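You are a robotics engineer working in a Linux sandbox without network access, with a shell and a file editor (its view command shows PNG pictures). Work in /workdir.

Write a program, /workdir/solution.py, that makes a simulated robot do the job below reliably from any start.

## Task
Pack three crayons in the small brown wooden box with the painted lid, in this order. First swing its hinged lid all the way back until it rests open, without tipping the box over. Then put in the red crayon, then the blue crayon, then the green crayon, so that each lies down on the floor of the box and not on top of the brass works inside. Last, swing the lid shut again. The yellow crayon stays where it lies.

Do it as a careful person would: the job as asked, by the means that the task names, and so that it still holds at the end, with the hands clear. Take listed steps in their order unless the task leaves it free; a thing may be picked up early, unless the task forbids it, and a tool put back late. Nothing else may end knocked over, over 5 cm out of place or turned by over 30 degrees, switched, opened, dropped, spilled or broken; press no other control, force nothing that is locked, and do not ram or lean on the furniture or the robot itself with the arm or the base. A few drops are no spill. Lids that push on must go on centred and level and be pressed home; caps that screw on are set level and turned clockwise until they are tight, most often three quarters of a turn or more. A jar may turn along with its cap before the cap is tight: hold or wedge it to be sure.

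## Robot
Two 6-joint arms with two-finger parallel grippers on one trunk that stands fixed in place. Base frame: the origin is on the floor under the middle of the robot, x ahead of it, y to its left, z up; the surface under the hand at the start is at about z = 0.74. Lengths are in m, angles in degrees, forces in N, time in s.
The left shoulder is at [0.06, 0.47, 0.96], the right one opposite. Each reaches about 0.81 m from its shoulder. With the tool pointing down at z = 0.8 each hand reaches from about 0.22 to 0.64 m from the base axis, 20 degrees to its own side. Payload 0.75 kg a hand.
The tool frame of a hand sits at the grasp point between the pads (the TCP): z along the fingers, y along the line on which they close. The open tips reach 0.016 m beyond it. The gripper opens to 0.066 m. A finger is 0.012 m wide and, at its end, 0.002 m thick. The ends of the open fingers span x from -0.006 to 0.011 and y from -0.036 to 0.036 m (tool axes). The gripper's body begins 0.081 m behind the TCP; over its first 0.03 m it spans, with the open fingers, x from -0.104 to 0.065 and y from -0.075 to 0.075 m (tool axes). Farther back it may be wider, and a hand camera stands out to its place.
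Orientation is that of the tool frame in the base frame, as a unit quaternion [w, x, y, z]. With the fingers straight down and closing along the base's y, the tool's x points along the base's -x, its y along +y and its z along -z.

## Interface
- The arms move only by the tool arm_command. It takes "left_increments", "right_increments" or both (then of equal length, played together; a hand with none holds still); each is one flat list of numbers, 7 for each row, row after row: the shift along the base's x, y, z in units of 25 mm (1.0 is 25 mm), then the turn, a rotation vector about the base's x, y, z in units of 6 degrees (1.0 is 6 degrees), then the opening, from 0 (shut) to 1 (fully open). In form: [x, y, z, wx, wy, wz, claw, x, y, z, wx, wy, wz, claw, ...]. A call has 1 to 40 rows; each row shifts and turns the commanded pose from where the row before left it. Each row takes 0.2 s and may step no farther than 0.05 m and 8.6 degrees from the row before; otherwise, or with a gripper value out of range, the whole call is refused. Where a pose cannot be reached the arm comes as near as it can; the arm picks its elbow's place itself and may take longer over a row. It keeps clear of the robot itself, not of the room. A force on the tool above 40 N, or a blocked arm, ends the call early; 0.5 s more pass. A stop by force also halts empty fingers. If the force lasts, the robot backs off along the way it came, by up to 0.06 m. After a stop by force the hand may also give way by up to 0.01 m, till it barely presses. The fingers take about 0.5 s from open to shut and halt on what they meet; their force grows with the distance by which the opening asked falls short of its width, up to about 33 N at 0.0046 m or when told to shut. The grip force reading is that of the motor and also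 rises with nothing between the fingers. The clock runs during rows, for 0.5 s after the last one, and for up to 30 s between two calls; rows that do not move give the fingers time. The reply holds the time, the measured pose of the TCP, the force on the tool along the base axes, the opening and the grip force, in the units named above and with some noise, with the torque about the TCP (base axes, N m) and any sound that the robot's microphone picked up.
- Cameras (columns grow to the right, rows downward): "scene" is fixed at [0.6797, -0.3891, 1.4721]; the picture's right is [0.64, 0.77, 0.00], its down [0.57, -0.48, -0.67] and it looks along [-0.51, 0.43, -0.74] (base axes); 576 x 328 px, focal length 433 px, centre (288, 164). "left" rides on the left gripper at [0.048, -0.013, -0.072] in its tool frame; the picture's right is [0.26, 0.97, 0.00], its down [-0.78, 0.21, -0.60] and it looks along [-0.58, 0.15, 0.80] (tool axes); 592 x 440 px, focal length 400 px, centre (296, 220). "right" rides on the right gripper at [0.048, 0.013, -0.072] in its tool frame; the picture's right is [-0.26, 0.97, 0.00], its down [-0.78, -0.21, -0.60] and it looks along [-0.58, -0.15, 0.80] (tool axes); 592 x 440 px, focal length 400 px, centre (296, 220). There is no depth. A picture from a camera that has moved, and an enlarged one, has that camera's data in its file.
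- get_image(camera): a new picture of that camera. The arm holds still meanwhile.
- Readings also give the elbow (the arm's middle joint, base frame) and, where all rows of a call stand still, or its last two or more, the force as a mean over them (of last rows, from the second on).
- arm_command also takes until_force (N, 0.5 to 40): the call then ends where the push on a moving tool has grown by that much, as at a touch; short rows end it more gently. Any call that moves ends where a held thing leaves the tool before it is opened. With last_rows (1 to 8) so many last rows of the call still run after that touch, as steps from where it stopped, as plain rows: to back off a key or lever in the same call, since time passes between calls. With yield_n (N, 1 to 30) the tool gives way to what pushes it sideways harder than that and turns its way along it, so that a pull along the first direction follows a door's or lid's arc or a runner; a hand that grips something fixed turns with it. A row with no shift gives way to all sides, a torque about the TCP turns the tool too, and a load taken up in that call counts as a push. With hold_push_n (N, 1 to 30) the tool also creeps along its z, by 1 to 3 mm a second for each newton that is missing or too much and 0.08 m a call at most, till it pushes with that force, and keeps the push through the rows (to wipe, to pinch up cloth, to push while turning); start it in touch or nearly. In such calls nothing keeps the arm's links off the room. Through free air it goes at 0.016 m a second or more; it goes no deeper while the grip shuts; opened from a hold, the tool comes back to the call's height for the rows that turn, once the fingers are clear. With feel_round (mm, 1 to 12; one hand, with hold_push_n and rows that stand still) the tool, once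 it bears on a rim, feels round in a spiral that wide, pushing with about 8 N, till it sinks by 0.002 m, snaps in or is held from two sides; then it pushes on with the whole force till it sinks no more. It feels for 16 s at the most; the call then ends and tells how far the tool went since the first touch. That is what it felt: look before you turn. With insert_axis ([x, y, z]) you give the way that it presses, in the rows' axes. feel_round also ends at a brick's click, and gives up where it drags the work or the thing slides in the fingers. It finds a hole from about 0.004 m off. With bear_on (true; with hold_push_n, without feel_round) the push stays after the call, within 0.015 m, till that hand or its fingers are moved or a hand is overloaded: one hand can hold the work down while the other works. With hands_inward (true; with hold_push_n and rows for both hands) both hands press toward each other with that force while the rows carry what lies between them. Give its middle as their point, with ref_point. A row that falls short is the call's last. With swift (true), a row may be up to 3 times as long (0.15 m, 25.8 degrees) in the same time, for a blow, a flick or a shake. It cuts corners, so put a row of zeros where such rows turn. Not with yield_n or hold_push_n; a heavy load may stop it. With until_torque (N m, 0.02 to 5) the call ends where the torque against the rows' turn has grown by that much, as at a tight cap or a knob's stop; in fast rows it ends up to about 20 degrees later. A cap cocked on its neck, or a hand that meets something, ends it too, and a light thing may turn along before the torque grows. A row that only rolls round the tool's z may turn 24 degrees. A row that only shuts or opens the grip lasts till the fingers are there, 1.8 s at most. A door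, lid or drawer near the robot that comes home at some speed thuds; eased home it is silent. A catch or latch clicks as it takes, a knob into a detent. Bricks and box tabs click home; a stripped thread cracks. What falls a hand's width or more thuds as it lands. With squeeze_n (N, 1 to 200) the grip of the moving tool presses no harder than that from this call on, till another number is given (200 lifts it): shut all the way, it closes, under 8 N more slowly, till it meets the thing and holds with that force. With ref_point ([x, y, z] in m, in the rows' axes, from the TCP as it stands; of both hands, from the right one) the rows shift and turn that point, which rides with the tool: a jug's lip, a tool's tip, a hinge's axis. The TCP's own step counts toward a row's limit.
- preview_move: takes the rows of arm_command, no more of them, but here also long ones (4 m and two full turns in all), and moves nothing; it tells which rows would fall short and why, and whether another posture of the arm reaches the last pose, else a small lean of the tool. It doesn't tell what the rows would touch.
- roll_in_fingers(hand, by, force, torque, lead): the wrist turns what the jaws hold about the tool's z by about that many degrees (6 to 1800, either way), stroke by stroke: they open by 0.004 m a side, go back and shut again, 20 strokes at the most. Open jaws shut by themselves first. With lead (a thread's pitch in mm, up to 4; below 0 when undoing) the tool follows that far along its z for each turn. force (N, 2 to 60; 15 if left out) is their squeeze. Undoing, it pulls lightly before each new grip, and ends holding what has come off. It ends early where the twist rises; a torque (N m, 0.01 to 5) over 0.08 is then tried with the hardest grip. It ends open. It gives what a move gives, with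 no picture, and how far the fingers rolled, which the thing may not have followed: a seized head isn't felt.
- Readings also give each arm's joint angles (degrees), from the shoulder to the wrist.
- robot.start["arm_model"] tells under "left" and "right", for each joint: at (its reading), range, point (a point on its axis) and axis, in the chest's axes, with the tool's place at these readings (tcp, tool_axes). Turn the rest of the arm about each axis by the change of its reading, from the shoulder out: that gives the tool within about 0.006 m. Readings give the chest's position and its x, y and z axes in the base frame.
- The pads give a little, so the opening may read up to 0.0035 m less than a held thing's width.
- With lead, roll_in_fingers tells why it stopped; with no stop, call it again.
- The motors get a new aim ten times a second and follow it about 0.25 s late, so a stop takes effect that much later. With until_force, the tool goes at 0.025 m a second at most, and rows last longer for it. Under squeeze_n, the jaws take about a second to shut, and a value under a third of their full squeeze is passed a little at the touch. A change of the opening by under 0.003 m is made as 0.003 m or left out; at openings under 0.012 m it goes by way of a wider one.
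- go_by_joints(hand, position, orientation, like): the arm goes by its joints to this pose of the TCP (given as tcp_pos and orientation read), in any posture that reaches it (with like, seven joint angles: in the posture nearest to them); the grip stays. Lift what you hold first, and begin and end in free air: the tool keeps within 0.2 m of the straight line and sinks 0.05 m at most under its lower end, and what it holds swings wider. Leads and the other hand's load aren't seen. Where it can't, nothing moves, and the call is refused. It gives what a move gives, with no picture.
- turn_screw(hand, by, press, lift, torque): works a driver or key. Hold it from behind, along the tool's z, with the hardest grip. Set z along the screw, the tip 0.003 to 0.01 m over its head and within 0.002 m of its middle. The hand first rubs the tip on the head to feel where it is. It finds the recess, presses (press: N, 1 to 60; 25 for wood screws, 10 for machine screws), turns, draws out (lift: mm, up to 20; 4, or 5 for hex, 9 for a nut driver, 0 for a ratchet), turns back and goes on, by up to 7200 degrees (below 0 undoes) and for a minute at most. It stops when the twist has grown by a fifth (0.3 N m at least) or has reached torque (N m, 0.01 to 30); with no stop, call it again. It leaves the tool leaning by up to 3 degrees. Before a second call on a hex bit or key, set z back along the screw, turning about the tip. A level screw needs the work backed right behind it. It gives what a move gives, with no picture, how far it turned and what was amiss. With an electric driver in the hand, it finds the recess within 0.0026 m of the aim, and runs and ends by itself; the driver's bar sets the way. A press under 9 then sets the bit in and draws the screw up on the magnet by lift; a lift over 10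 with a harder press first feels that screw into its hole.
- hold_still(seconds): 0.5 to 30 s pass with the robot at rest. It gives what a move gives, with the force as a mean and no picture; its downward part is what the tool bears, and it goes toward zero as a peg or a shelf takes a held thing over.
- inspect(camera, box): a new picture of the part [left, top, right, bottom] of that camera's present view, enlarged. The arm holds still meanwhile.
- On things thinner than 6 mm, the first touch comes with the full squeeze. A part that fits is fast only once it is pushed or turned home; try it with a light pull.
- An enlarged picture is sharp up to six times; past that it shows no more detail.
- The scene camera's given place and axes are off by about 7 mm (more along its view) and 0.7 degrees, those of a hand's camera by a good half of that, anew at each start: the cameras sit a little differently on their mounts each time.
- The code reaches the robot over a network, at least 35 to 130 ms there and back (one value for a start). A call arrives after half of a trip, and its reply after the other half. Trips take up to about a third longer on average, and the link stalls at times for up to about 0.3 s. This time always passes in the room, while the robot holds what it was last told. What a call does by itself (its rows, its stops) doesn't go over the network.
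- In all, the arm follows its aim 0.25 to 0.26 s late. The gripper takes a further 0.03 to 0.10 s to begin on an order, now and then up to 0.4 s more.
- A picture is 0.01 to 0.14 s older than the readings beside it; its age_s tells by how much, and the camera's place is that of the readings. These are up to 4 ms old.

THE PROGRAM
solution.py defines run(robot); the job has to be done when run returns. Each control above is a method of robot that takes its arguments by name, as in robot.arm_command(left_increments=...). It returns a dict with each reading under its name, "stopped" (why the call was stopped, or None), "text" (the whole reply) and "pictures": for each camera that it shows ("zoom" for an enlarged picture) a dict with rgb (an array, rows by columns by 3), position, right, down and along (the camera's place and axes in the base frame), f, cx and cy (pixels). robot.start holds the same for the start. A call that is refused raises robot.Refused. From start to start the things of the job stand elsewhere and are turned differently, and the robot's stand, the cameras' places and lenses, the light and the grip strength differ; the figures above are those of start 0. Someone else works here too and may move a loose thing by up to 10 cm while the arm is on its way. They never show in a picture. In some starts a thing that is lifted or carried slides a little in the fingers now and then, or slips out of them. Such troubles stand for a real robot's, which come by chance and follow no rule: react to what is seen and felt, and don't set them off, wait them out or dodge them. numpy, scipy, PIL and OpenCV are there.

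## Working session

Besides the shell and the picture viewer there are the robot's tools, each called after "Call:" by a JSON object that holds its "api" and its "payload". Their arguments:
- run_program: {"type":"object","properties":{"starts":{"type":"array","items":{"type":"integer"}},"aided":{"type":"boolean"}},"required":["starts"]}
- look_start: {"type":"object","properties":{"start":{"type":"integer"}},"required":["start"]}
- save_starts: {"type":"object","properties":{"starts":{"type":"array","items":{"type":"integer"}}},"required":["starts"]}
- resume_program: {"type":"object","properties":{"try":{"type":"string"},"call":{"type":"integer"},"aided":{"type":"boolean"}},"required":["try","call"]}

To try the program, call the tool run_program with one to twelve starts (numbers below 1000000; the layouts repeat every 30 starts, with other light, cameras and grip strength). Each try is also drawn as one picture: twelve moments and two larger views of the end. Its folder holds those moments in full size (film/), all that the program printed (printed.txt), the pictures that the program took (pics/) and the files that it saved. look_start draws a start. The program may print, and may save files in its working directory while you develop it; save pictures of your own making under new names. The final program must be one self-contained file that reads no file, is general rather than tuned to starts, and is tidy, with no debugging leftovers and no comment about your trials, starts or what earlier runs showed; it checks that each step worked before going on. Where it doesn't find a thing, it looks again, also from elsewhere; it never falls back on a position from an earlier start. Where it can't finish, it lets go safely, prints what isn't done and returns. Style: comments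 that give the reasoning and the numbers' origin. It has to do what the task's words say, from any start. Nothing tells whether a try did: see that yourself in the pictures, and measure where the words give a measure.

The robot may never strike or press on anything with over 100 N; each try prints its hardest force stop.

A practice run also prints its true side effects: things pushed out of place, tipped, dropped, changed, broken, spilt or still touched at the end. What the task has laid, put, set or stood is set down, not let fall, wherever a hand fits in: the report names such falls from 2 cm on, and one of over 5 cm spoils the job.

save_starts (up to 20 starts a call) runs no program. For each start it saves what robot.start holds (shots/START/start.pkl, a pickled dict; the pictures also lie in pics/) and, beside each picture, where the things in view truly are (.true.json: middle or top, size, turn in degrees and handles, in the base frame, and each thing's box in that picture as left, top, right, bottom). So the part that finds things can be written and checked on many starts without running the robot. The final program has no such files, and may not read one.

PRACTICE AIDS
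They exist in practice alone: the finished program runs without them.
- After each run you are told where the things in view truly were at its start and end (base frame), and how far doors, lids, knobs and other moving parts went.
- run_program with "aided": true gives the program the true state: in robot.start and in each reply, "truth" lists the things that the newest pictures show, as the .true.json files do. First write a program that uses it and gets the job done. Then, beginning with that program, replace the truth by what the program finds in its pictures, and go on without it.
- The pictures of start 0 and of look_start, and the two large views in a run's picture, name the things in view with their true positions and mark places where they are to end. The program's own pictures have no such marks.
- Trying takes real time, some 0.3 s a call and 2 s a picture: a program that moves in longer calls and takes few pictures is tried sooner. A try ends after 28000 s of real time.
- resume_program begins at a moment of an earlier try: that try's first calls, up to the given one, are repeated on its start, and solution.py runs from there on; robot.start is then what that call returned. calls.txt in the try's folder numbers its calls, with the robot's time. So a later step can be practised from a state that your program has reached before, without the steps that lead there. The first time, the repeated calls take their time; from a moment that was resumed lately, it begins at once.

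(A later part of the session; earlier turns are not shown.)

```bash
cd /workdir; cat src/p7_job.py
```

```text
# ---------------------------------------------------------------------------
# Looking and getting about
# ---------------------------------------------------------------------------

COLOURS = ("red", "blue", "green", "yellow")
# On the box's floor a crayon's axis is 25 mm over the table, on the lowest part of the works 39 mm.
FLOOR_LIMIT = 33 * MM
PARKED = {hand: shift([0.30, side * 0.42, 1.09]) @ DOWN for hand, side in zip(HANDS, (1, -1))}


def nearer_first(point):
    return sorted(HANDS, key=lambda hand: length(point - SHOULDER[hand]))


def raised(hand, tool, by):
    """A pose so much higher, drawn in towards the shoulder if that is out of reach."""
    higher = shift(by * EZ) @ tool
    arm = carry(higher, -WRIST_TO_TCP * EZ) - SHOULDER[hand]
    q = joints(hand, shift(-unit(arm) * max(length(arm) - LONGEST_REACH + 0.012, 0)) @ higher)
    # The rolls stay as they are, since they may be near the ends of their ranges.
    q[[3, 5]] = joints(hand, tool)[[3, 5]]
    return forward(hand, q)


class Workplace:
    """The robot with all it knows of the table."""

    def __init__(self, robot):
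        self.robot, self.belief = robot, Belief()
        self.arms = {hand: Arm(robot, hand, self.belief) for hand in HANDS}
        self.out = set(HANDS)     # the hands that are not parked
        self.first_postures = self.postures()
        self.gains, self.lenses = {}, {}
        self.overviews = []       # the hands' first views of the table
        self.surveys = []         # calibrated views of the box and what stands around it
        self.machine = None
        self.calibrated = set()   # the hands whose errors have been measured on the box
        self.surveyor = None      # the hand that measured the box last
        self.witness = None       # the hand that measured a crayon last
        self.lid_range = []       # angles that the lid may have, from a touch till the next look
        self.loose = {}           # colour: pose of a crayon on the table
        self.packed = {}          # colour: pose of a crayon in the box frame
        self.spots = []           # poses where crayons have lain
        self.expected = None      # the hand that last took a crayon to the box, and to which slot
        self.held = None          # the crayon in the working hand's tool frame

    def room(self, without=None):
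        box = self.belief.box()
        crayons = {**self.loose, **{colour: box @ pose for colour, pose in self.packed.items()}}
        crayons.pop(without, None)
        return Room(box, self.lid_range or [self.belief.lid()], self.machine, crayons.values(), self.spots)

    def postures(self):
        return {hand: (arm.q, arm.width) for hand, arm in self.arms.items()}

    def develop(self, picture, camera, postures=None):
        """A picture as a colour-balanced view in which the robot's own parts are masked."""
        postures = postures or self.postures()
        q, width = postures.get(camera, (None, 0))
        view = View(picture, camera, q)
        self.gains[camera] = green_gain(view.rgb) or self.gains.get(camera, 1.0)
        view.rgb[..., 1] *= self.gains[camera]
        if width > FULL_OPENING - 0.6 * MM:
            self.belief.see_fingers(view)
        view.pose = self.belief.camera(view)
        if camera in HANDS:
            mask_fingers(view, self.belief.mount(camera), width)
        else:
            mask_robot(view, postures, self.machine)
        return view

    def place_cameras(self, views):
        for view in views:
            view.pose = self.belief.camera(view)

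    def picture(self, camera):
        return self.develop(self.robot.get_image(camera=camera)["pictures"][camera], camera)

    def close_up(self, middle, radius):
        """The scene camera's enlarged view of this ball of space."""
        lens = self.lenses["scene"]
        half = min(radius * lens.f / length(middle - origin(lens.pose)), lens.size[1] / 2)
        centre = np.clip(lens.project(middle), half, lens.size - half)
        reply = self.robot.inspect(camera="scene", box=np.rint([*centre - half, *centre + half]).astype(int).tolist())
        return self.develop(reply["pictures"]["zoom"], "scene")

    def park(self, hands=HANDS):
        for hand in hands:
            if hand in self.out:
                self.route(hand, PARKED[hand])
                self.out.discard(hand)

    def route(self, hand, tool):
        arm, offsets = self.arms[hand], self.belief.get((hand, "joints"))
        risk, path = plan_route(self.room(), hand, arm.q + offsets, self.belief.readings(hand, tool) + offsets,
                                max(arm.opening, arm.width), self.held)
        if risk > 1: note('route risk', hand, risk) #DEV
        if not arm.aim_known:
            arm.synchronise()
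        arm.follow(path - offsets, BRISK)

    def travel(self, hand, tool, opening=None):
        """Bring a hand to a pose, with the other one out of the way and the fingers narrow meanwhile."""
        arm = self.arms[hand]
        self.park([other for other in HANDS if other != hand])
        self.out.add(hand)
        if opening is not None and opening < arm.opening:
            arm.grip(opening)
        self.route(hand, tool)
        if opening is not None and opening > arm.opening:
            arm.grip(opening)

    def look_at(self, hand, points, distance, seen=None, unlike=()):
        cost, tool = plan_view(self.room(), hand, self.lenses[hand], points, self.arms[hand].q, distance,
                               seen, [origin(view.pose) for view in unlike])
        if cost > 3: note('view cost', hand, cost) #DEV
        if cost > 9:
            raise Setback(f"the {hand} hand cannot get a view")
        self.travel(hand, tool, FULL_OPENING)
        return self.picture(hand)

    def views_of_table(self):
        """Ever more pictures of the table: from the scene camera, then from over each part of it."""
        self.park()
        yield self.picture("scene")
        patch = lattice(block((-90, 90), (-90, 90), (0, 0)), (3, 3, 1))
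        around_box = carry(self.belief.box(), np.array([(0, 13, 0), (14, 0, 0), (0, -12, 0), (-14, 0, 0)]) / 100)
        for spot in [(0.3, y, TABLE_Z) for y in (0.28, 0.1, -0.08, -0.26)] + list(around_box):
            with contextlib.suppress(Setback):
                yield self.look_at(nearer_first(spot)[0], patch + spot, 0.33)

    def get_ready(self):
        """Park both hands, and find machine, box and crayons in the pictures from before and after."""
        views = [self.develop(self.robot.start["pictures"][camera], camera, self.first_postures)
                 for camera in (*HANDS, "scene")]
        for view in views:
            self.lenses[view.camera] = lens = copy.copy(view)
            lens.pose = view.pose if view.camera == "scene" else self.belief.mount(view.camera)
        self.belief.reset("box", find_box(views, 0.0)[0], BOX_GUESS)
        for hand, arm in self.arms.items():
            arm.synchronise()
            arm.move(raised(hand, arm.tool(), (origin(PARKED[hand]) - origin(arm.tool()))[2]), BRISK)
        self.park()
        views.append(self.picture("scene"))
        self.machine = find_machine(views + [self.picture(hand) for hand in HANDS])
        self.overviews, self.surveys = views[:2], [copy.deepcopy(views[-1])]
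        note('machine', machine=self) #DEV
        for view in views[2:]:
            mask_robot(view, {}, self.machine)
        self.locate_box(views)
        for colour in COLOURS:
            self.notice(views, colour)
        return True

    def notice(self, views, colour, least=0.45):
        """Note where a crayon lies on the table, if these views show it; gives its score, or else 0."""
        self.place_cameras(views)
        place, score = max((find_crayon_on_table(view, colour) for view in views), key=lambda found: found[1])
        note('notice', colour, score, place) #DEV
        if score > least:
            self.loose[colour] = crayon_pose(place)
            self.spots.append(self.loose[colour])
        return score * (score > least)

    # -- the box ------------------------------------------------------------

    def box_points(self):
        lid = carry(lid_pose(self.belief.lid()), corners(LID))
        return carry(self.belief.box(), np.vstack([lattice(BODY, (3, 2, 2)), lid]))

    def expect_lid(self, start, end):
        """Note that the lid may now be at any angle between these, and most likely is at the second."""
        self.lid_range = list(np.linspace(start, end, 2 + int(abs(end - start) / (14 * DEG))))
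        self.belief.reset("lid", end, [5 * DEG])

    def locate_box(self, views):
        """Search these views, and then new ones, for the box."""
        views = list(views)
        for view in itertools.chain([None] if views else [], self.views_of_table()):
            views += [view] if view else []
            place, score, angle = max(((*find_box(views, angle), angle) for angle in
                                       self.lid_range[::4] or [self.belief.lid()]), key=lambda found: found[1])
            trial = self.belief.copy()
            trial.reset("box", place, BOX_GUESS)
            if self.lid_range:
                trial.reset("lid", angle, [8 * DEG])
            # A hand's chance glimpse of the box may fit falsely, so nothing is learnt from it.
            shares = [(trial if view.camera == "scene" else trial.copy()).see_box(view) for view in reversed(views)]
            note('locate box', score, shares) #DEV
            if score > 0.3 and max(shares) > 0.6:
                return self.belief.adopt(trial)
        raise Setback("the box is nowhere to be seen")

    def track_box(self, views, nudge=1.0, search=True):
        """Follow the box in new views: it may have been nudged by some mm or, with search, been moved
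        far by someone. Tells whether all of them showed it."""
        def fit(angle, place=None):
            trial, merit = self.belief.copy(), 0.0
            trial.loosen("box", nudge * np.array([MM, MM, 0.6 * DEG]))
            trial.loosen("lid", [0.3 * nudge * DEG])
            if self.lid_range:
                trial.reset("lid", angle, [5 * DEG])
            if place is not None:
                trial.reset("box", place, BOX_GUESS)
            for view in views:
                if view.camera in HANDS:
                    trial.arm_moved(view.camera, view.q)
                share = trial.see_box(view)
                if not share or abs(trial.lid() - LID_OPEN / 2) > LID_OPEN / 2 + 4 * DEG:
                    return 0.0, self.belief, place
                view.pose = trial.camera(view)
                merit += (share + 0.25 * metal_score(view, trial.box(), trial.lid())) / len(views)
            return merit, trial, place

        angles = self.lid_range or [self.belief.lid()]
        merit, best, place = max(map(fit, angles), key=first)
        for angle in {*angles[::4], angles[-1]} if search and merit < 0.85 else ():
            self.place_cameras(views)
            found, score = find_box(views, angle, self.belief.get("box"))
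            far = fit(angle, found) if score > 0.3 else [0]
            note('  far', score, far[0], merit) #DEV
            if far[0] > max(merit + 0.12, 0.65):
                merit, best, place = far
        if merit > 0.4:
            for angle in best.lid() + np.array([-6, 6]) * DEG if self.lid_range else ():
                merit, best, place = max((merit, best, place), fit(angle, place), key=first)
            self.belief.adopt(best)
            self.lid_range = []
        self.place_cameras(views)
        note('track', views[0].camera, len(views), merit, box=self) #DEV
        return merit > 0.4

    def survey_box(self, hand, nudge=1.0):
        """Measure box and lid from two sides with the hand that is going to work on them."""
        views = []
        for count in range(1, 7):
            comb = self.share_shown(corners(COMB) + 4 * MM * EZ)
            views.append(self.look_at(hand, self.box_points(), 0.27, comb, views))
            if count > 1 and self.track_box(views[-2:], nudge):
                self.surveyor = hand
                self.calibrated.add(hand)
                if self.machine is not None and len(self.surveys) < 7:
                    self.surveys += views[-2:]
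                    self.place_cameras(self.surveys)
                    self.machine = refine_machine(self.surveys, self.machine)
                    note('machine', machine=self) #DEV
                return
            if count in (2, 4):
                self.doubt([hand])
                self.locate_box([])
        raise Setback("the box cannot be made out")

    def doubt(self, cameras):
        """Drop the calibration of these cameras and the lid's angle, in case a false fit has spoilt them."""
        self.expect_lid(0, LID_OPEN)
        for camera in cameras:
            self.belief.forget((camera, "joints") if camera in HANDS else camera)
        self.belief.loosen("box", np.multiply(BOX_GUESS, 0.5))
        self.calibrated -= set(cameras)
        self.surveyor = self.witness = None

    # -- crayons ------------------------------------------------------------

    def shown_in_box(self, view):
        to_box = inverse(self.belief.box())
        return lambda points: seen_inside_box(carry(to_box, origin(view.pose)), self.belief.lid(),
                                              carry(to_box, points))

    def share_shown(self, places):
        """For camera places, the share of these places in the box that they see, if it is open."""
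        to_box, lid = inverse(self.belief.box()), self.belief.lid()
        return lambda eyes: seen_inside_box(carry(to_box, eyes)[:, None], lid, places).mean(1) if lid > 1 else 1

    def crayon(self):
        return crayon_pose(self.belief.get("crayon"))

    def measure_on_table(self, colour, hand=None):
        """Look closely where a crayon was last seen; tells whether it lies thereabouts."""
        hand = hand or nearer_first(origin(self.loose[colour]))[0]
        if hand not in self.calibrated:
            self.survey_box(hand, 0.3)
        around = carry(self.loose.pop(colour), lattice(block((-55, 55), (-30, 30), (0, 0)), (5, 3, 1)))
        view, self.witness = self.look_at(hand, around, 0.19), hand
        score = self.notice([view], colour)
        if not score:
            return False
        self.belief.reset("crayon", crayon_place(self.loose.pop(colour)), [0.012, 0.012, 0.2 * MM, 6 * DEG, 0.2 * DEG])
        share = self.belief.see_crayon(view, colour)
        note('on table', colour, share, crayon=self) #DEV
        if not share or score + share < 1.3:   # each is near 1 for a crayon, and near 0.5 for a printed leaf
            return False
        self.loose[colour] = self.crayon()
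        for other in set(COLOURS) - {colour, *self.packed}:
            self.notice([view], other, 0.75)
        return True

    def measure_in_box(self, colour, hand, slot=None):
        """Look into the box, or one slot, from several sides; tells whether the crayon is in or on it."""
< truncated lines 301-434 >
...       """Push the lid round with shut fingers; at either stop ease it home with 4 mm to spare."""
        arm = self.arms[hand]
        self.approach_box(hand, backed_off(tools(start, PUSH_GAP), STAND_OFF), 0)
        box = self.belief.box()
        path = box @ tools(np.linspace(start, end, 12))
        self.expect_lid(start, end)
        arm.move(box @ tools(start, PUSH_GAP))
        arm.move(path[:-1], 6 * MM, touching=True)
        arm.move(box @ tools(end, -4 * MM), 2 * MM, touching=True)
        note('pushed', miss=(arm, box @ tools(end, -4 * MM))) #DEV
        arm.move(backed_off(box @ tools(end, PUSH_GAP), [0, STAND_OFF]))

    # -- the crayons --------------------------------------------------------

    def free_slots(self):
        return [slot for slot, (middle, _) in SLOTS.items()
                if all(length(origin(pose) - middle) > 0.03 for pose in self.packed.values())]

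    def is_packed(self, colour):
        """Whether the crayon just measured lies flat on the box's floor."""
        pose = inverse(self.belief.box()) @ self.crayon()
        if (np.abs(origin(pose)) < [*HOLLOW[1, :2], FLOOR_LIMIT]).all() and abs(crayon_place(pose)[4]) < 12 * DEG:
            self.packed[colour] = pose
        return colour in self.packed

    def slot_beside(self):
        """The free slot along which the crayon just measured lies, if any, and how far it is off the wall."""
        ends = carry(inverse(self.belief.box()) @ self.crayon(), along_crayon([-30, 30]))
        for slot in self.free_slots():
            middle, inward = SLOTS[slot]
            offsets = (ends - middle) @ inward
            if slot != "rear" and -4 * MM < offsets.min() and offsets.max() < 0.028 and 0.02 < ends[:, 2].mean() < 0.056:
                return slot, offsets.mean()
        return None, None

    def pack(self, colour):
        """Look where a crayon is, and tell whether it is packed; if not, bring it a step nearer."""
        if self.held is not None:
            # After a setback with the crayon still in hand: one more try, then a fresh grasp.
            if self.expected and self.entries < 2:
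                self.put_in(*self.expected)
            else:
                self.lay_down(self.taken_from)
        self.make_sure_of_lid()
        if self.belief.lid() < LID_OPEN - 8 * DEG:
            self.swing_lid(LID_OPEN)
            return False
        if self.expected is None or not self.measure_in_box(colour, *self.expected):
            self.locate_crayon(colour)
        self.expected = None
        if self.is_packed(colour):
            return True
        slot, offset = self.slot_beside()
        if slot in ENDS and offset < self.flush:
            self.press_home(slot)
        elif slot:
            self.sweep_to_wall(slot, offset)
        else:
            self.fetch(colour)
        return False

    def fetch(self, colour):
        """Bring the crayon just measured into the easiest free slot, or first to a handier place."""
        room, crayon, slots = self.room(without=colour), self.crayon(), self.free_slots()
        # An end is worth its press only when the long strips are taken or hard to get at.
        extra = {slot: 1 + min(plan_finger(room, hand, slot)[0] for hand in HANDS) if slot in ENDS else 0
                 for slot in slots}

        def best(lying):
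            options = [(*plan_packing(room, hand, slot, lying), hand, slot) for hand in HANDS for slot in slots]
            return min(((cost + extra[rest[-1]] - min(extra.values()), *rest) for cost, *rest in options), key=first)

        cost, hold, roll, hand, slot = best(crayon)
        note('direct', colour, cost, hand, slot, hold / [1, DEG, MM], roll / DEG) #DEV
        if cost > 1.3:
            easier, hold_then, _, taker, _ = best(None)
            if easier + 0.7 < cost and self.relay(colour, room, crayon, taker, hold_then, cost - easier):
                return
        if cost > TOO_COSTLY:
            raise Setback(f"no hand can bring the {colour} crayon into the box")
        if hand != self.surveyor:
            self.survey_box(hand, 0.3)
        self.take(colour, hand, hold, roll)
        self.put_in(hand, slot)

    def relay(self, colour, room, crayon, taker, hold, worth):
        """Lay a crayon where it can be taken with a better hold, if that costs less than it is worth."""
        self.park()
        views = self.overviews + [self.picture("scene")]
        cost, hold, roll, spot, giver = min(
            ((*plan_relay(room, hand, crayon, taker, hold, views), hand) for hand in HANDS), key=first)
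        note('relay', cost, giver, taker, hold / [1, DEG, MM], roll / DEG, crayon_place(spot)) #DEV
        if cost > min(worth, TOO_COSTLY):
            return False
        self.take(colour, giver, hold, roll)
        self.lay_down(spot)
        return True

    def take(self, colour, hand, hold, roll):
        arm, held = self.arms[hand], held_crayon(hold)
        planned = self.crayon()
        in_box = origin(planned)[2] > TABLE_Z + 0.015
        if hand != self.witness:
            found = (self.measure_in_box if in_box else self.measure_on_table)(colour, hand)
            if not found or displacement(CRAYON, planned, self.crayon()) > 0.025:
                raise Setback(f"the {colour} crayon is not where it was")
        self.travel(hand, backed_off(gripping(self.crayon(), held, roll), STAND_OFF), CRAYON_OPENING)
        view = self.picture(hand)
        self.belief.loosen("crayon", [2.5 * MM, 2.5 * MM, 0, 2 * DEG, 0])
        share = self.belief.see_crayon(view, colour, seen=self.shown_in_box(view) if in_box else None)
        note('hover', share, crayon=self) #DEV
        if not share:
            raise Setback(f"the {colour} crayon is not where it was")
        grasp = gripping(self.crayon(), held, roll)
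        arm.move(backed_off(grasp, [0.026, 0.014]))
        arm.settle(backed_off(grasp, 0.014), 1.5 * MM)
        # Aiming 2 mm too low lets the table itself set the depth of the grasp.
        arm.move(shift(-2 * MM * EZ) @ grasp, CREEPING, touching=True)
        note('down', miss=(arm, grasp)) #DEV
        arm.grip(0, squeeze_n=30)
        note('grip', arm.width, miss=(arm, grasp)) #DEV
        if not 7 * MM < arm.width < 12.5 * MM:
            raise Setback(f"the fingers missed the {colour} crayon")
        self.loose.pop(colour, None)
        self.carried, self.taken_from, self.entries = colour, self.crayon(), 0
        self.held = self.first_held = shift(carry(inverse(arm.tool()), origin(grasp)) * [1, 0, 1]) @ held
        arm.move(backed_off(grasp, STAND_OFF))

    def check_hold(self, hand):
        """Measure the crayon between the fingers anew, since it may have slid on the way."""
        arm, view = self.arms[hand], self.picture(hand)
        if arm.width < CRAYON_RADIUS:
            raise Setback(f"the {self.carried} crayon slipped out of the fingers")
        before = self.held #DEV
        self.held = find_crayon_in_hand(view, self.belief.mount(hand), self.carried, self.held)
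        note('hold', (crayon_place(inverse(before) @ self.held) / [MM, MM, MM, DEG, DEG]).round(1), held=(self, arm)) #DEV
        view.hide(carry(inverse(self.belief.mount(hand)) @ self.held, corners(CRAYON)), 3)
        return view

    def let_go(self, arm, opening):
        arm.grip(opening)
        self.held = None

    def lay_down(self, pose):
        """Set the held crayon down in this pose. If it has swivelled, the table swivels it back."""
        hand, = self.out
        arm, tool, self.expected = self.arms[hand], gripping(pose, self.first_held, 0), None
        self.travel(hand, backed_off(tool, STAND_OFF))
        arm.move(backed_off(tool, 0.012))
        arm.move(shift(-2 * MM * EZ) @ tool, CREEPING, touching=True)
        note('laid', miss=(arm, tool)) #DEV
        self.let_go(arm, CRAYON_OPENING)
        self.loose[self.carried] = pose
        arm.move(backed_off(tool, STAND_OFF))

    def put_in(self, hand, slot):
        """Slide the held crayon into a slot till its point stands on the floor, and let go."""
        arm = self.arms[hand]

        def tools():
            return gripping(way_in(slot, entry), self.held, entry[2])

        def look():
            self.track_box([self.check_hold(hand)], 0.3, search=False)
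            if entry_cost(self.room(), hand, slot, self.held, entry[None])[0] > 2 * cost + 2:
                raise Setback(f"the {self.carried} crayon has slid in the fingers")

        self.expected, self.flush = (hand, slot), FLUSH
        self.entries += 1
        cost, entry = plan_entry(self.room(), hand, slot, self.held)
        note('entry', cost, entry / [1, DEG, DEG, MM]) #DEV
        if cost > TOO_COSTLY / self.entries:
            raise Setback(f"the {self.carried} crayon cannot go in as it is held")
        self.approach_box(hand, tools()[0])
        look()
        arm.move(self.belief.box() @ tools()[:2])
        look()
        arm.settle(self.belief.box() @ tools()[1])
        # Where the point stalls on the works, or a finger on the rear rim, try again a little aside.
        for aside in (0, -2.5 * MM, (2.5 if slot == "rear" else -5) * MM):
            path = self.belief.box() @ shift(aside * SLOTS[slot][1]) @ tools()
            arm.move(path[2 - bool(aside):], 2 * MM, touching=True)
            note('  in', aside, miss=(arm, path[-1])) #DEV
            if origin(arm.tool())[2] < origin(path[-1])[2] + 7 * MM:
                break
        note('inserted', miss=(arm, path[-1]), held=(self, arm), peek=self) #DEV
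        self.let_go(arm, RELEASE_OPENING)
        arm.move(backed_off(arm.tool(), STAND_OFF))

    def bring_finger(self, slot, way, span):
        """Bring a fingertip to the second point of a way. Gives the arm, that tip, a function
        for the tool at points of the way, and one that tells at which point the tip is."""
        cost, opening, tip, tools, hand = min(
            ((*plan_finger(self.room(), hand, slot, way, span), hand) for hand in HANDS),
            key=lambda option: option[0] + 0.5 * (option[-1] != self.surveyor))
        if cost > TOO_COSTLY:
            raise Setback("no finger can get at the crayon in the box")
        arm, self.expected = self.arms[hand], (hand, slot)
        if hand != self.surveyor:
            self.survey_box(hand, 0.3)
        self.approach_box(hand, tools(way[0]), opening)
        box, (middle, inward) = self.belief.box(), SLOTS[slot]
        arm.move(box @ tools(way[1] + [0, 2 * MM]))
        arm.settle(box @ tools(way[1]), 0.8 * MM)

        def reached():
            spot = carry(inverse(box) @ arm.tool(), tip)
            note('  tip', spot / MM) #DEV
            return np.array([(spot - middle) @ inward, spot[2]])

        return arm, tip, lambda points: box @ tools(points), reached

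    def clear_end(self, pose):
        """Stroke a packed crayon that juts into an end of the box back along its own strip."""
        x, y, _ = origin(pose)
        way = np.array([(6, 95), (6, 55), (6, 25), (18, 25), (18, 55)]) * MM
        slot = ENDS[int(x < 0)]
        arm, _, tools, _ = self.bring_finger(slot, way, np.sign(y) * 39 * MM + np.array([-1, 1]) * MM)
        arm.move(tools(way[2]), 2 * MM, touching=True)
        _() #DEV
        arm.move(tools(way[3]), MM, touching=True)
        _() #DEV
        arm.move(tools(way[[4, 0]]), CREEPING)

    def sweep_to_wall(self, slot, offset):
        """Nudge a crayon that lies askew or has rolled onto an edge flat against the slot's wall.
        The fingertip passes 3 mm over the comb and rises at the last, which rolls the crayon back."""
        start = max(offset + 13 * MM, 15 * MM)
        middle, end = (-5 * MM, 3 * MM) if slot in ENDS else (origin(inverse(self.belief.box()) @ self.crayon())[0], 0)
        way = np.array([(start, 0.095), (start, 0.06), (start, 0.037), (0.012, 0.036), (end, 0.042), (0.012, 0.044)])
        arm, _, tools, _ = self.bring_finger(slot, way, middle + np.array([-8, 4]) * MM)
        arm.move(tools(way[2:4]), 2 * MM, touching=True)
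        _() #DEV
        arm.move(tools(way[4]), 0.7 * MM, touching=True)
        _() #DEV
        self.flush = 3 * FLUSH
        arm.move(tools(way[[5, 0]]), CREEPING)

    def press_home(self, slot):
        """Press the crayon that hangs at an end down to the floor. Under the 20 N of an ordinary
        push fit it eases through the pinch by a millimetre or two in each 8 s. A finger on its
        inner half would roll it over, so the finger is set with care and leans towards the wall."""
        arm, tip, tools, reached = self.bring_finger(slot, PRESS_WAY, PRESS_SPAN)
        way = PRESS_WAY.copy()
        arm.move(tools(way[2]), 2 * MM, touching=True)
        for _ in range(3):
            miss = reached()[0] - PRESS_WAY[2, 0]
            if abs(miss) < 1.2 * MM:
                break
            way[:, 0] -= 0.8 * miss
            arm.move(tools(way[1:3]), 2 * MM, touching=True)
        start, (inset, top) = arm.tool(), reached()
        height, inward = top, self.belief.box()[:3, :3] @ SLOTS[slot][1]
        for forces in [np.linspace(0, 20, 15)] + [[20] * 25] * 40:
            lean = np.clip(0.1 + 0.07 * (inset - PRESS_WAY[2, 0]) / MM, -0.05, 0.2)
            arm.bear_down(shift((height - top) * EZ) @ start, tip, np.outer(forces, -EZ - lean * inward))
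            before, (inset, height) = height, reached()
            note('press', 20) #DEV
            if inset > 2.5 * MM or forces[0] and before - height < 0.25 * MM:
                break
        self.flush = -np.inf   # if it still hangs, it has to be set straight first
        arm.move(tools(PRESS_WAY[0]))

    # -- all of it ----------------------------------------------------------

    def persist(self, attempt, *arguments):
        """Repeat an attempt until it reports that its step is done."""
        setbacks = 0
        for _ in range(18):
            try:
                if attempt(*arguments):
                    return True
            except Setback as why:
                print("Setback:", why)
                self.back_out()
                setbacks += 1
                if setbacks >= 3 and self.held is None:
                    self.doubt([*HANDS, "scene"])
                    setbacks = 0
        return False

    def do(self):
        """Do the steps in their order; gives those that are left undone."""
        steps = [("find the box", self.get_ready), ("open the lid", self.swing_lid, LID_OPEN),
                 *((f"pack the {colour} crayon", self.pack, colour) for colour in COLOURS[:3]),
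                 ("shut the lid", self.swing_lid, 0.0)]
        while steps and self.persist(*steps[0][1:]):
            print("Done:", steps.pop(0)[0])
        with contextlib.suppress(Setback):
            if self.held is not None:
                self.lay_down(self.taken_from)
            self.park()
        return [step[0] for step in steps]


def run(robot):
    undone = Job(robot).do()
    if undone:
        print("Not done:", ", ".join(undone))
```

```bash
cd /workdir; sed -n 298,436p src/p7_job.py
```

```text
    def measure_in_box(self, colour, hand, slot=None):
        """Look into the box, or one slot, from several sides; tells whether the crayon is in or on it."""
        places = lattice(block((-66, 66), (-41, 41), (27, 27)), (5, 4, 1))
        if slot:
            middle, inward = SLOTS[slot]
            places = middle + lattice(block((-40, 40), (-3, 3), (3, 3)), (5, 2, 1)) @ [np.cross(inward, EZ), inward, EZ]
        points = np.vstack([places, lattice(BODY, (2, 2, 2))[1::2]])
        views, from_box = [], []
        for _ in range(4):
            views.append(self.look_at(hand, carry(self.belief.box(), points), 0.24, self.share_shown(places), views))
            if not self.track_box(views[-1:], 0.2 if from_box else 3.0):
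                self.survey_box(hand, 3.0)
                continue
            self.surveyor = self.witness = hand
            from_box.append(copy.copy(views[-1]))
            from_box[-1].pose = inverse(self.belief.box()) @ views[-1].pose
            if len(from_box) > 1:
                place, score = find_crayon_in_box(from_box, colour, self.belief.lid())
                self.belief.reset("crayon", crayon_place(self.belief.box() @ crayon_pose(place)),
                                  [MM, MM, 2 * MM, DEG, 2 * DEG])
                note('in box', colour, score, crayon=self) #DEV
                # It should hang high only at an end; elsewhere that takes a third view to believe.
                high = place[2] > FLOOR_LIMIT + 3 * MM and (slot in ENDS or len(from_box) > 2)
                if score < 0.42 or high or place[2] < FLOOR_LIMIT - 3 * MM and abs(place[4]) < 9 * DEG:
                    break
        if len(from_box) < 2:
            raise Setback("the inside of the box cannot be made out")
        return score > 0.42

    def locate_crayon(self, colour):
        """Find a crayon on the table or in the box and measure its pose."""
        if colour in self.loose and self.measure_on_table(colour):
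            return
        for number, view in enumerate(self.views_of_table()):
            if self.notice([view], colour, 0.3) and self.measure_on_table(colour):
                return
            if number == 4 and self.measure_in_box(colour, nearer_first(origin(self.belief.box()))[0]):
                return
        raise Setback(f"the {colour} crayon is nowhere to be seen")


# ---------------------------------------------------------------------------
# The job
# ---------------------------------------------------------------------------

LID_AJAR = 55 * DEG     # from here on the fingers can get under the lid to push it
TOO_COSTLY = 8.0
FLUSH = 1.7 * MM        # a crayon that seems farther than this from the wall has rolled onto an edge


class Job(Workplace):
    def __init__(self, robot):
        super().__init__(robot)
        self.carried = None       # the colour of the crayon taken last,
        self.taken_from = None    # where it lay,
        self.first_held = None    # how it sat in the fingers then,
        self.entries = 0          # and how often it has been brought to the box since
        self.flush = FLUSH        # how near to the wall a crayon must seem to be pressed home

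    def back_out(self):
        """After a setback, take the working hand straight back from whatever it touches."""
        for hand in self.out:
            arm = self.arms[hand]
            if self.held is not None and arm.width < CRAYON_RADIUS:
                self.held = None
            with contextlib.suppress(Setback):
                if self.held is None and arm.opening < arm.width - 4 * MM:
                    arm.grip(min(arm.width + 0.012, FULL_OPENING))
                if origin(arm.tool())[2] < TABLE_Z + 0.21:
                    arm.move(raised(hand, backed_off(arm.tool(), STAND_OFF), 0))

    # -- the lid ------------------------------------------------------------

    def plan_lid(self, goal):
        """The next part of the lid's way: cost, hand, tool poses, whether by the tab, and the end angle."""
        angle, room = self.belief.lid(), self.room()
        pinch = goal > angle and angle < LID_AJAR - 15 * DEG
        planner, options = plan_pinch if pinch else plan_push, []
        for extra, end in enumerate([LID_AJAR] if pinch else [goal, (angle + goal) / 2]):
            for hand in sorted(nearer_first(origin(room.box)), key=lambda hand: hand != self.surveyor):
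                cost, tools = planner(room, hand, angle, end)
                options.append((cost + 0.5 * extra + 0.3 * (hand != self.surveyor), hand, tools, pinch, end))
                if cost < 0.5:
                    return options[-1]
        return min(options, key=first)

    def make_sure_of_lid(self):
        if self.lid_range:
            self.survey_box(self.surveyor or nearer_first(origin(self.belief.box()))[0], 5.0)

    def swing_lid(self, goal):
        """Tell whether the lid is at the goal; if not, take it a part of the way."""
        self.make_sure_of_lid()
        if self.belief.lid() > LID_OPEN - 2 * DEG if goal else self.belief.lid() < 1.2 * DEG:
            return True
        cost, hand, tools, pinch, end = self.plan_lid(goal)
        note('plan lid', pinch, hand, cost, self.belief.lid() / DEG, end / DEG) #DEV
        if hand != self.surveyor:
            self.survey_box(hand)
        elif cost > TOO_COSTLY:
            raise Setback("no hand can get at the lid")
        else:
            (self.pinch_lid if pinch else self.push_lid)(hand, tools, self.belief.lid(), end)
        return False

    def approach_box(self, hand, tool, opening=None):
        """Go to a pose given in the box frame, making sure on the way that the box is still there."""
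        box = self.belief.box()
        clear = max(TABLE_Z + 0.24 - origin(box @ tool)[2], 0.03)
        for goal in (raised(hand, box @ tool, clear), box @ tool):
            self.travel(hand, goal, opening)
            self.track_box([self.close_up(carry(box, 0.08 * EZ), 0.17)], 0.3)
            if displacement(BODY, box, self.belief.box()) > 0.012:
                self.surveyor = None
                raise Setback("the box has been moved")

    def pinch_lid(self, hand, tools, start, end):
        """Pinch the tab from its sides, where it can swivel between the pads, and follow its arc."""
        arm = self.arms[hand]
        self.approach_box(hand, backed_off(tools(start), STAND_OFF), TAB_OPENING)
        self.track_box([self.picture(hand)], 0.3, search=False)
        path = self.belief.box() @ tools(np.linspace(start, end, 12))
        self.expect_lid(start, end)
        arm.move(backed_off(path[0], [0.026, 0.016]))
        arm.move(path[0], CREEPING)
        arm.settle(path[0])
        arm.grip(0, squeeze_n=12)
        note('tab width', arm.width, miss=(arm, path[0])) #DEV
        if not 0.03 < arm.width < 0.046:
            raise Setback("the fingers missed the tab")
        arm.move(path[1:], 5 * MM, touching=True)
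        arm.grip(TAB_OPENING)
        arm.move(backed_off(arm.tool(), STAND_OFF))

    def push_lid(self, hand, tools, start, end):
        """Push the lid round with shut fingers; at either stop ease it home with 4 mm to spare."""
        arm = self.arms[hand]
        self.approach_box(hand, backed_off(tools(start, PUSH_GAP), STAND_OFF), 0)
```

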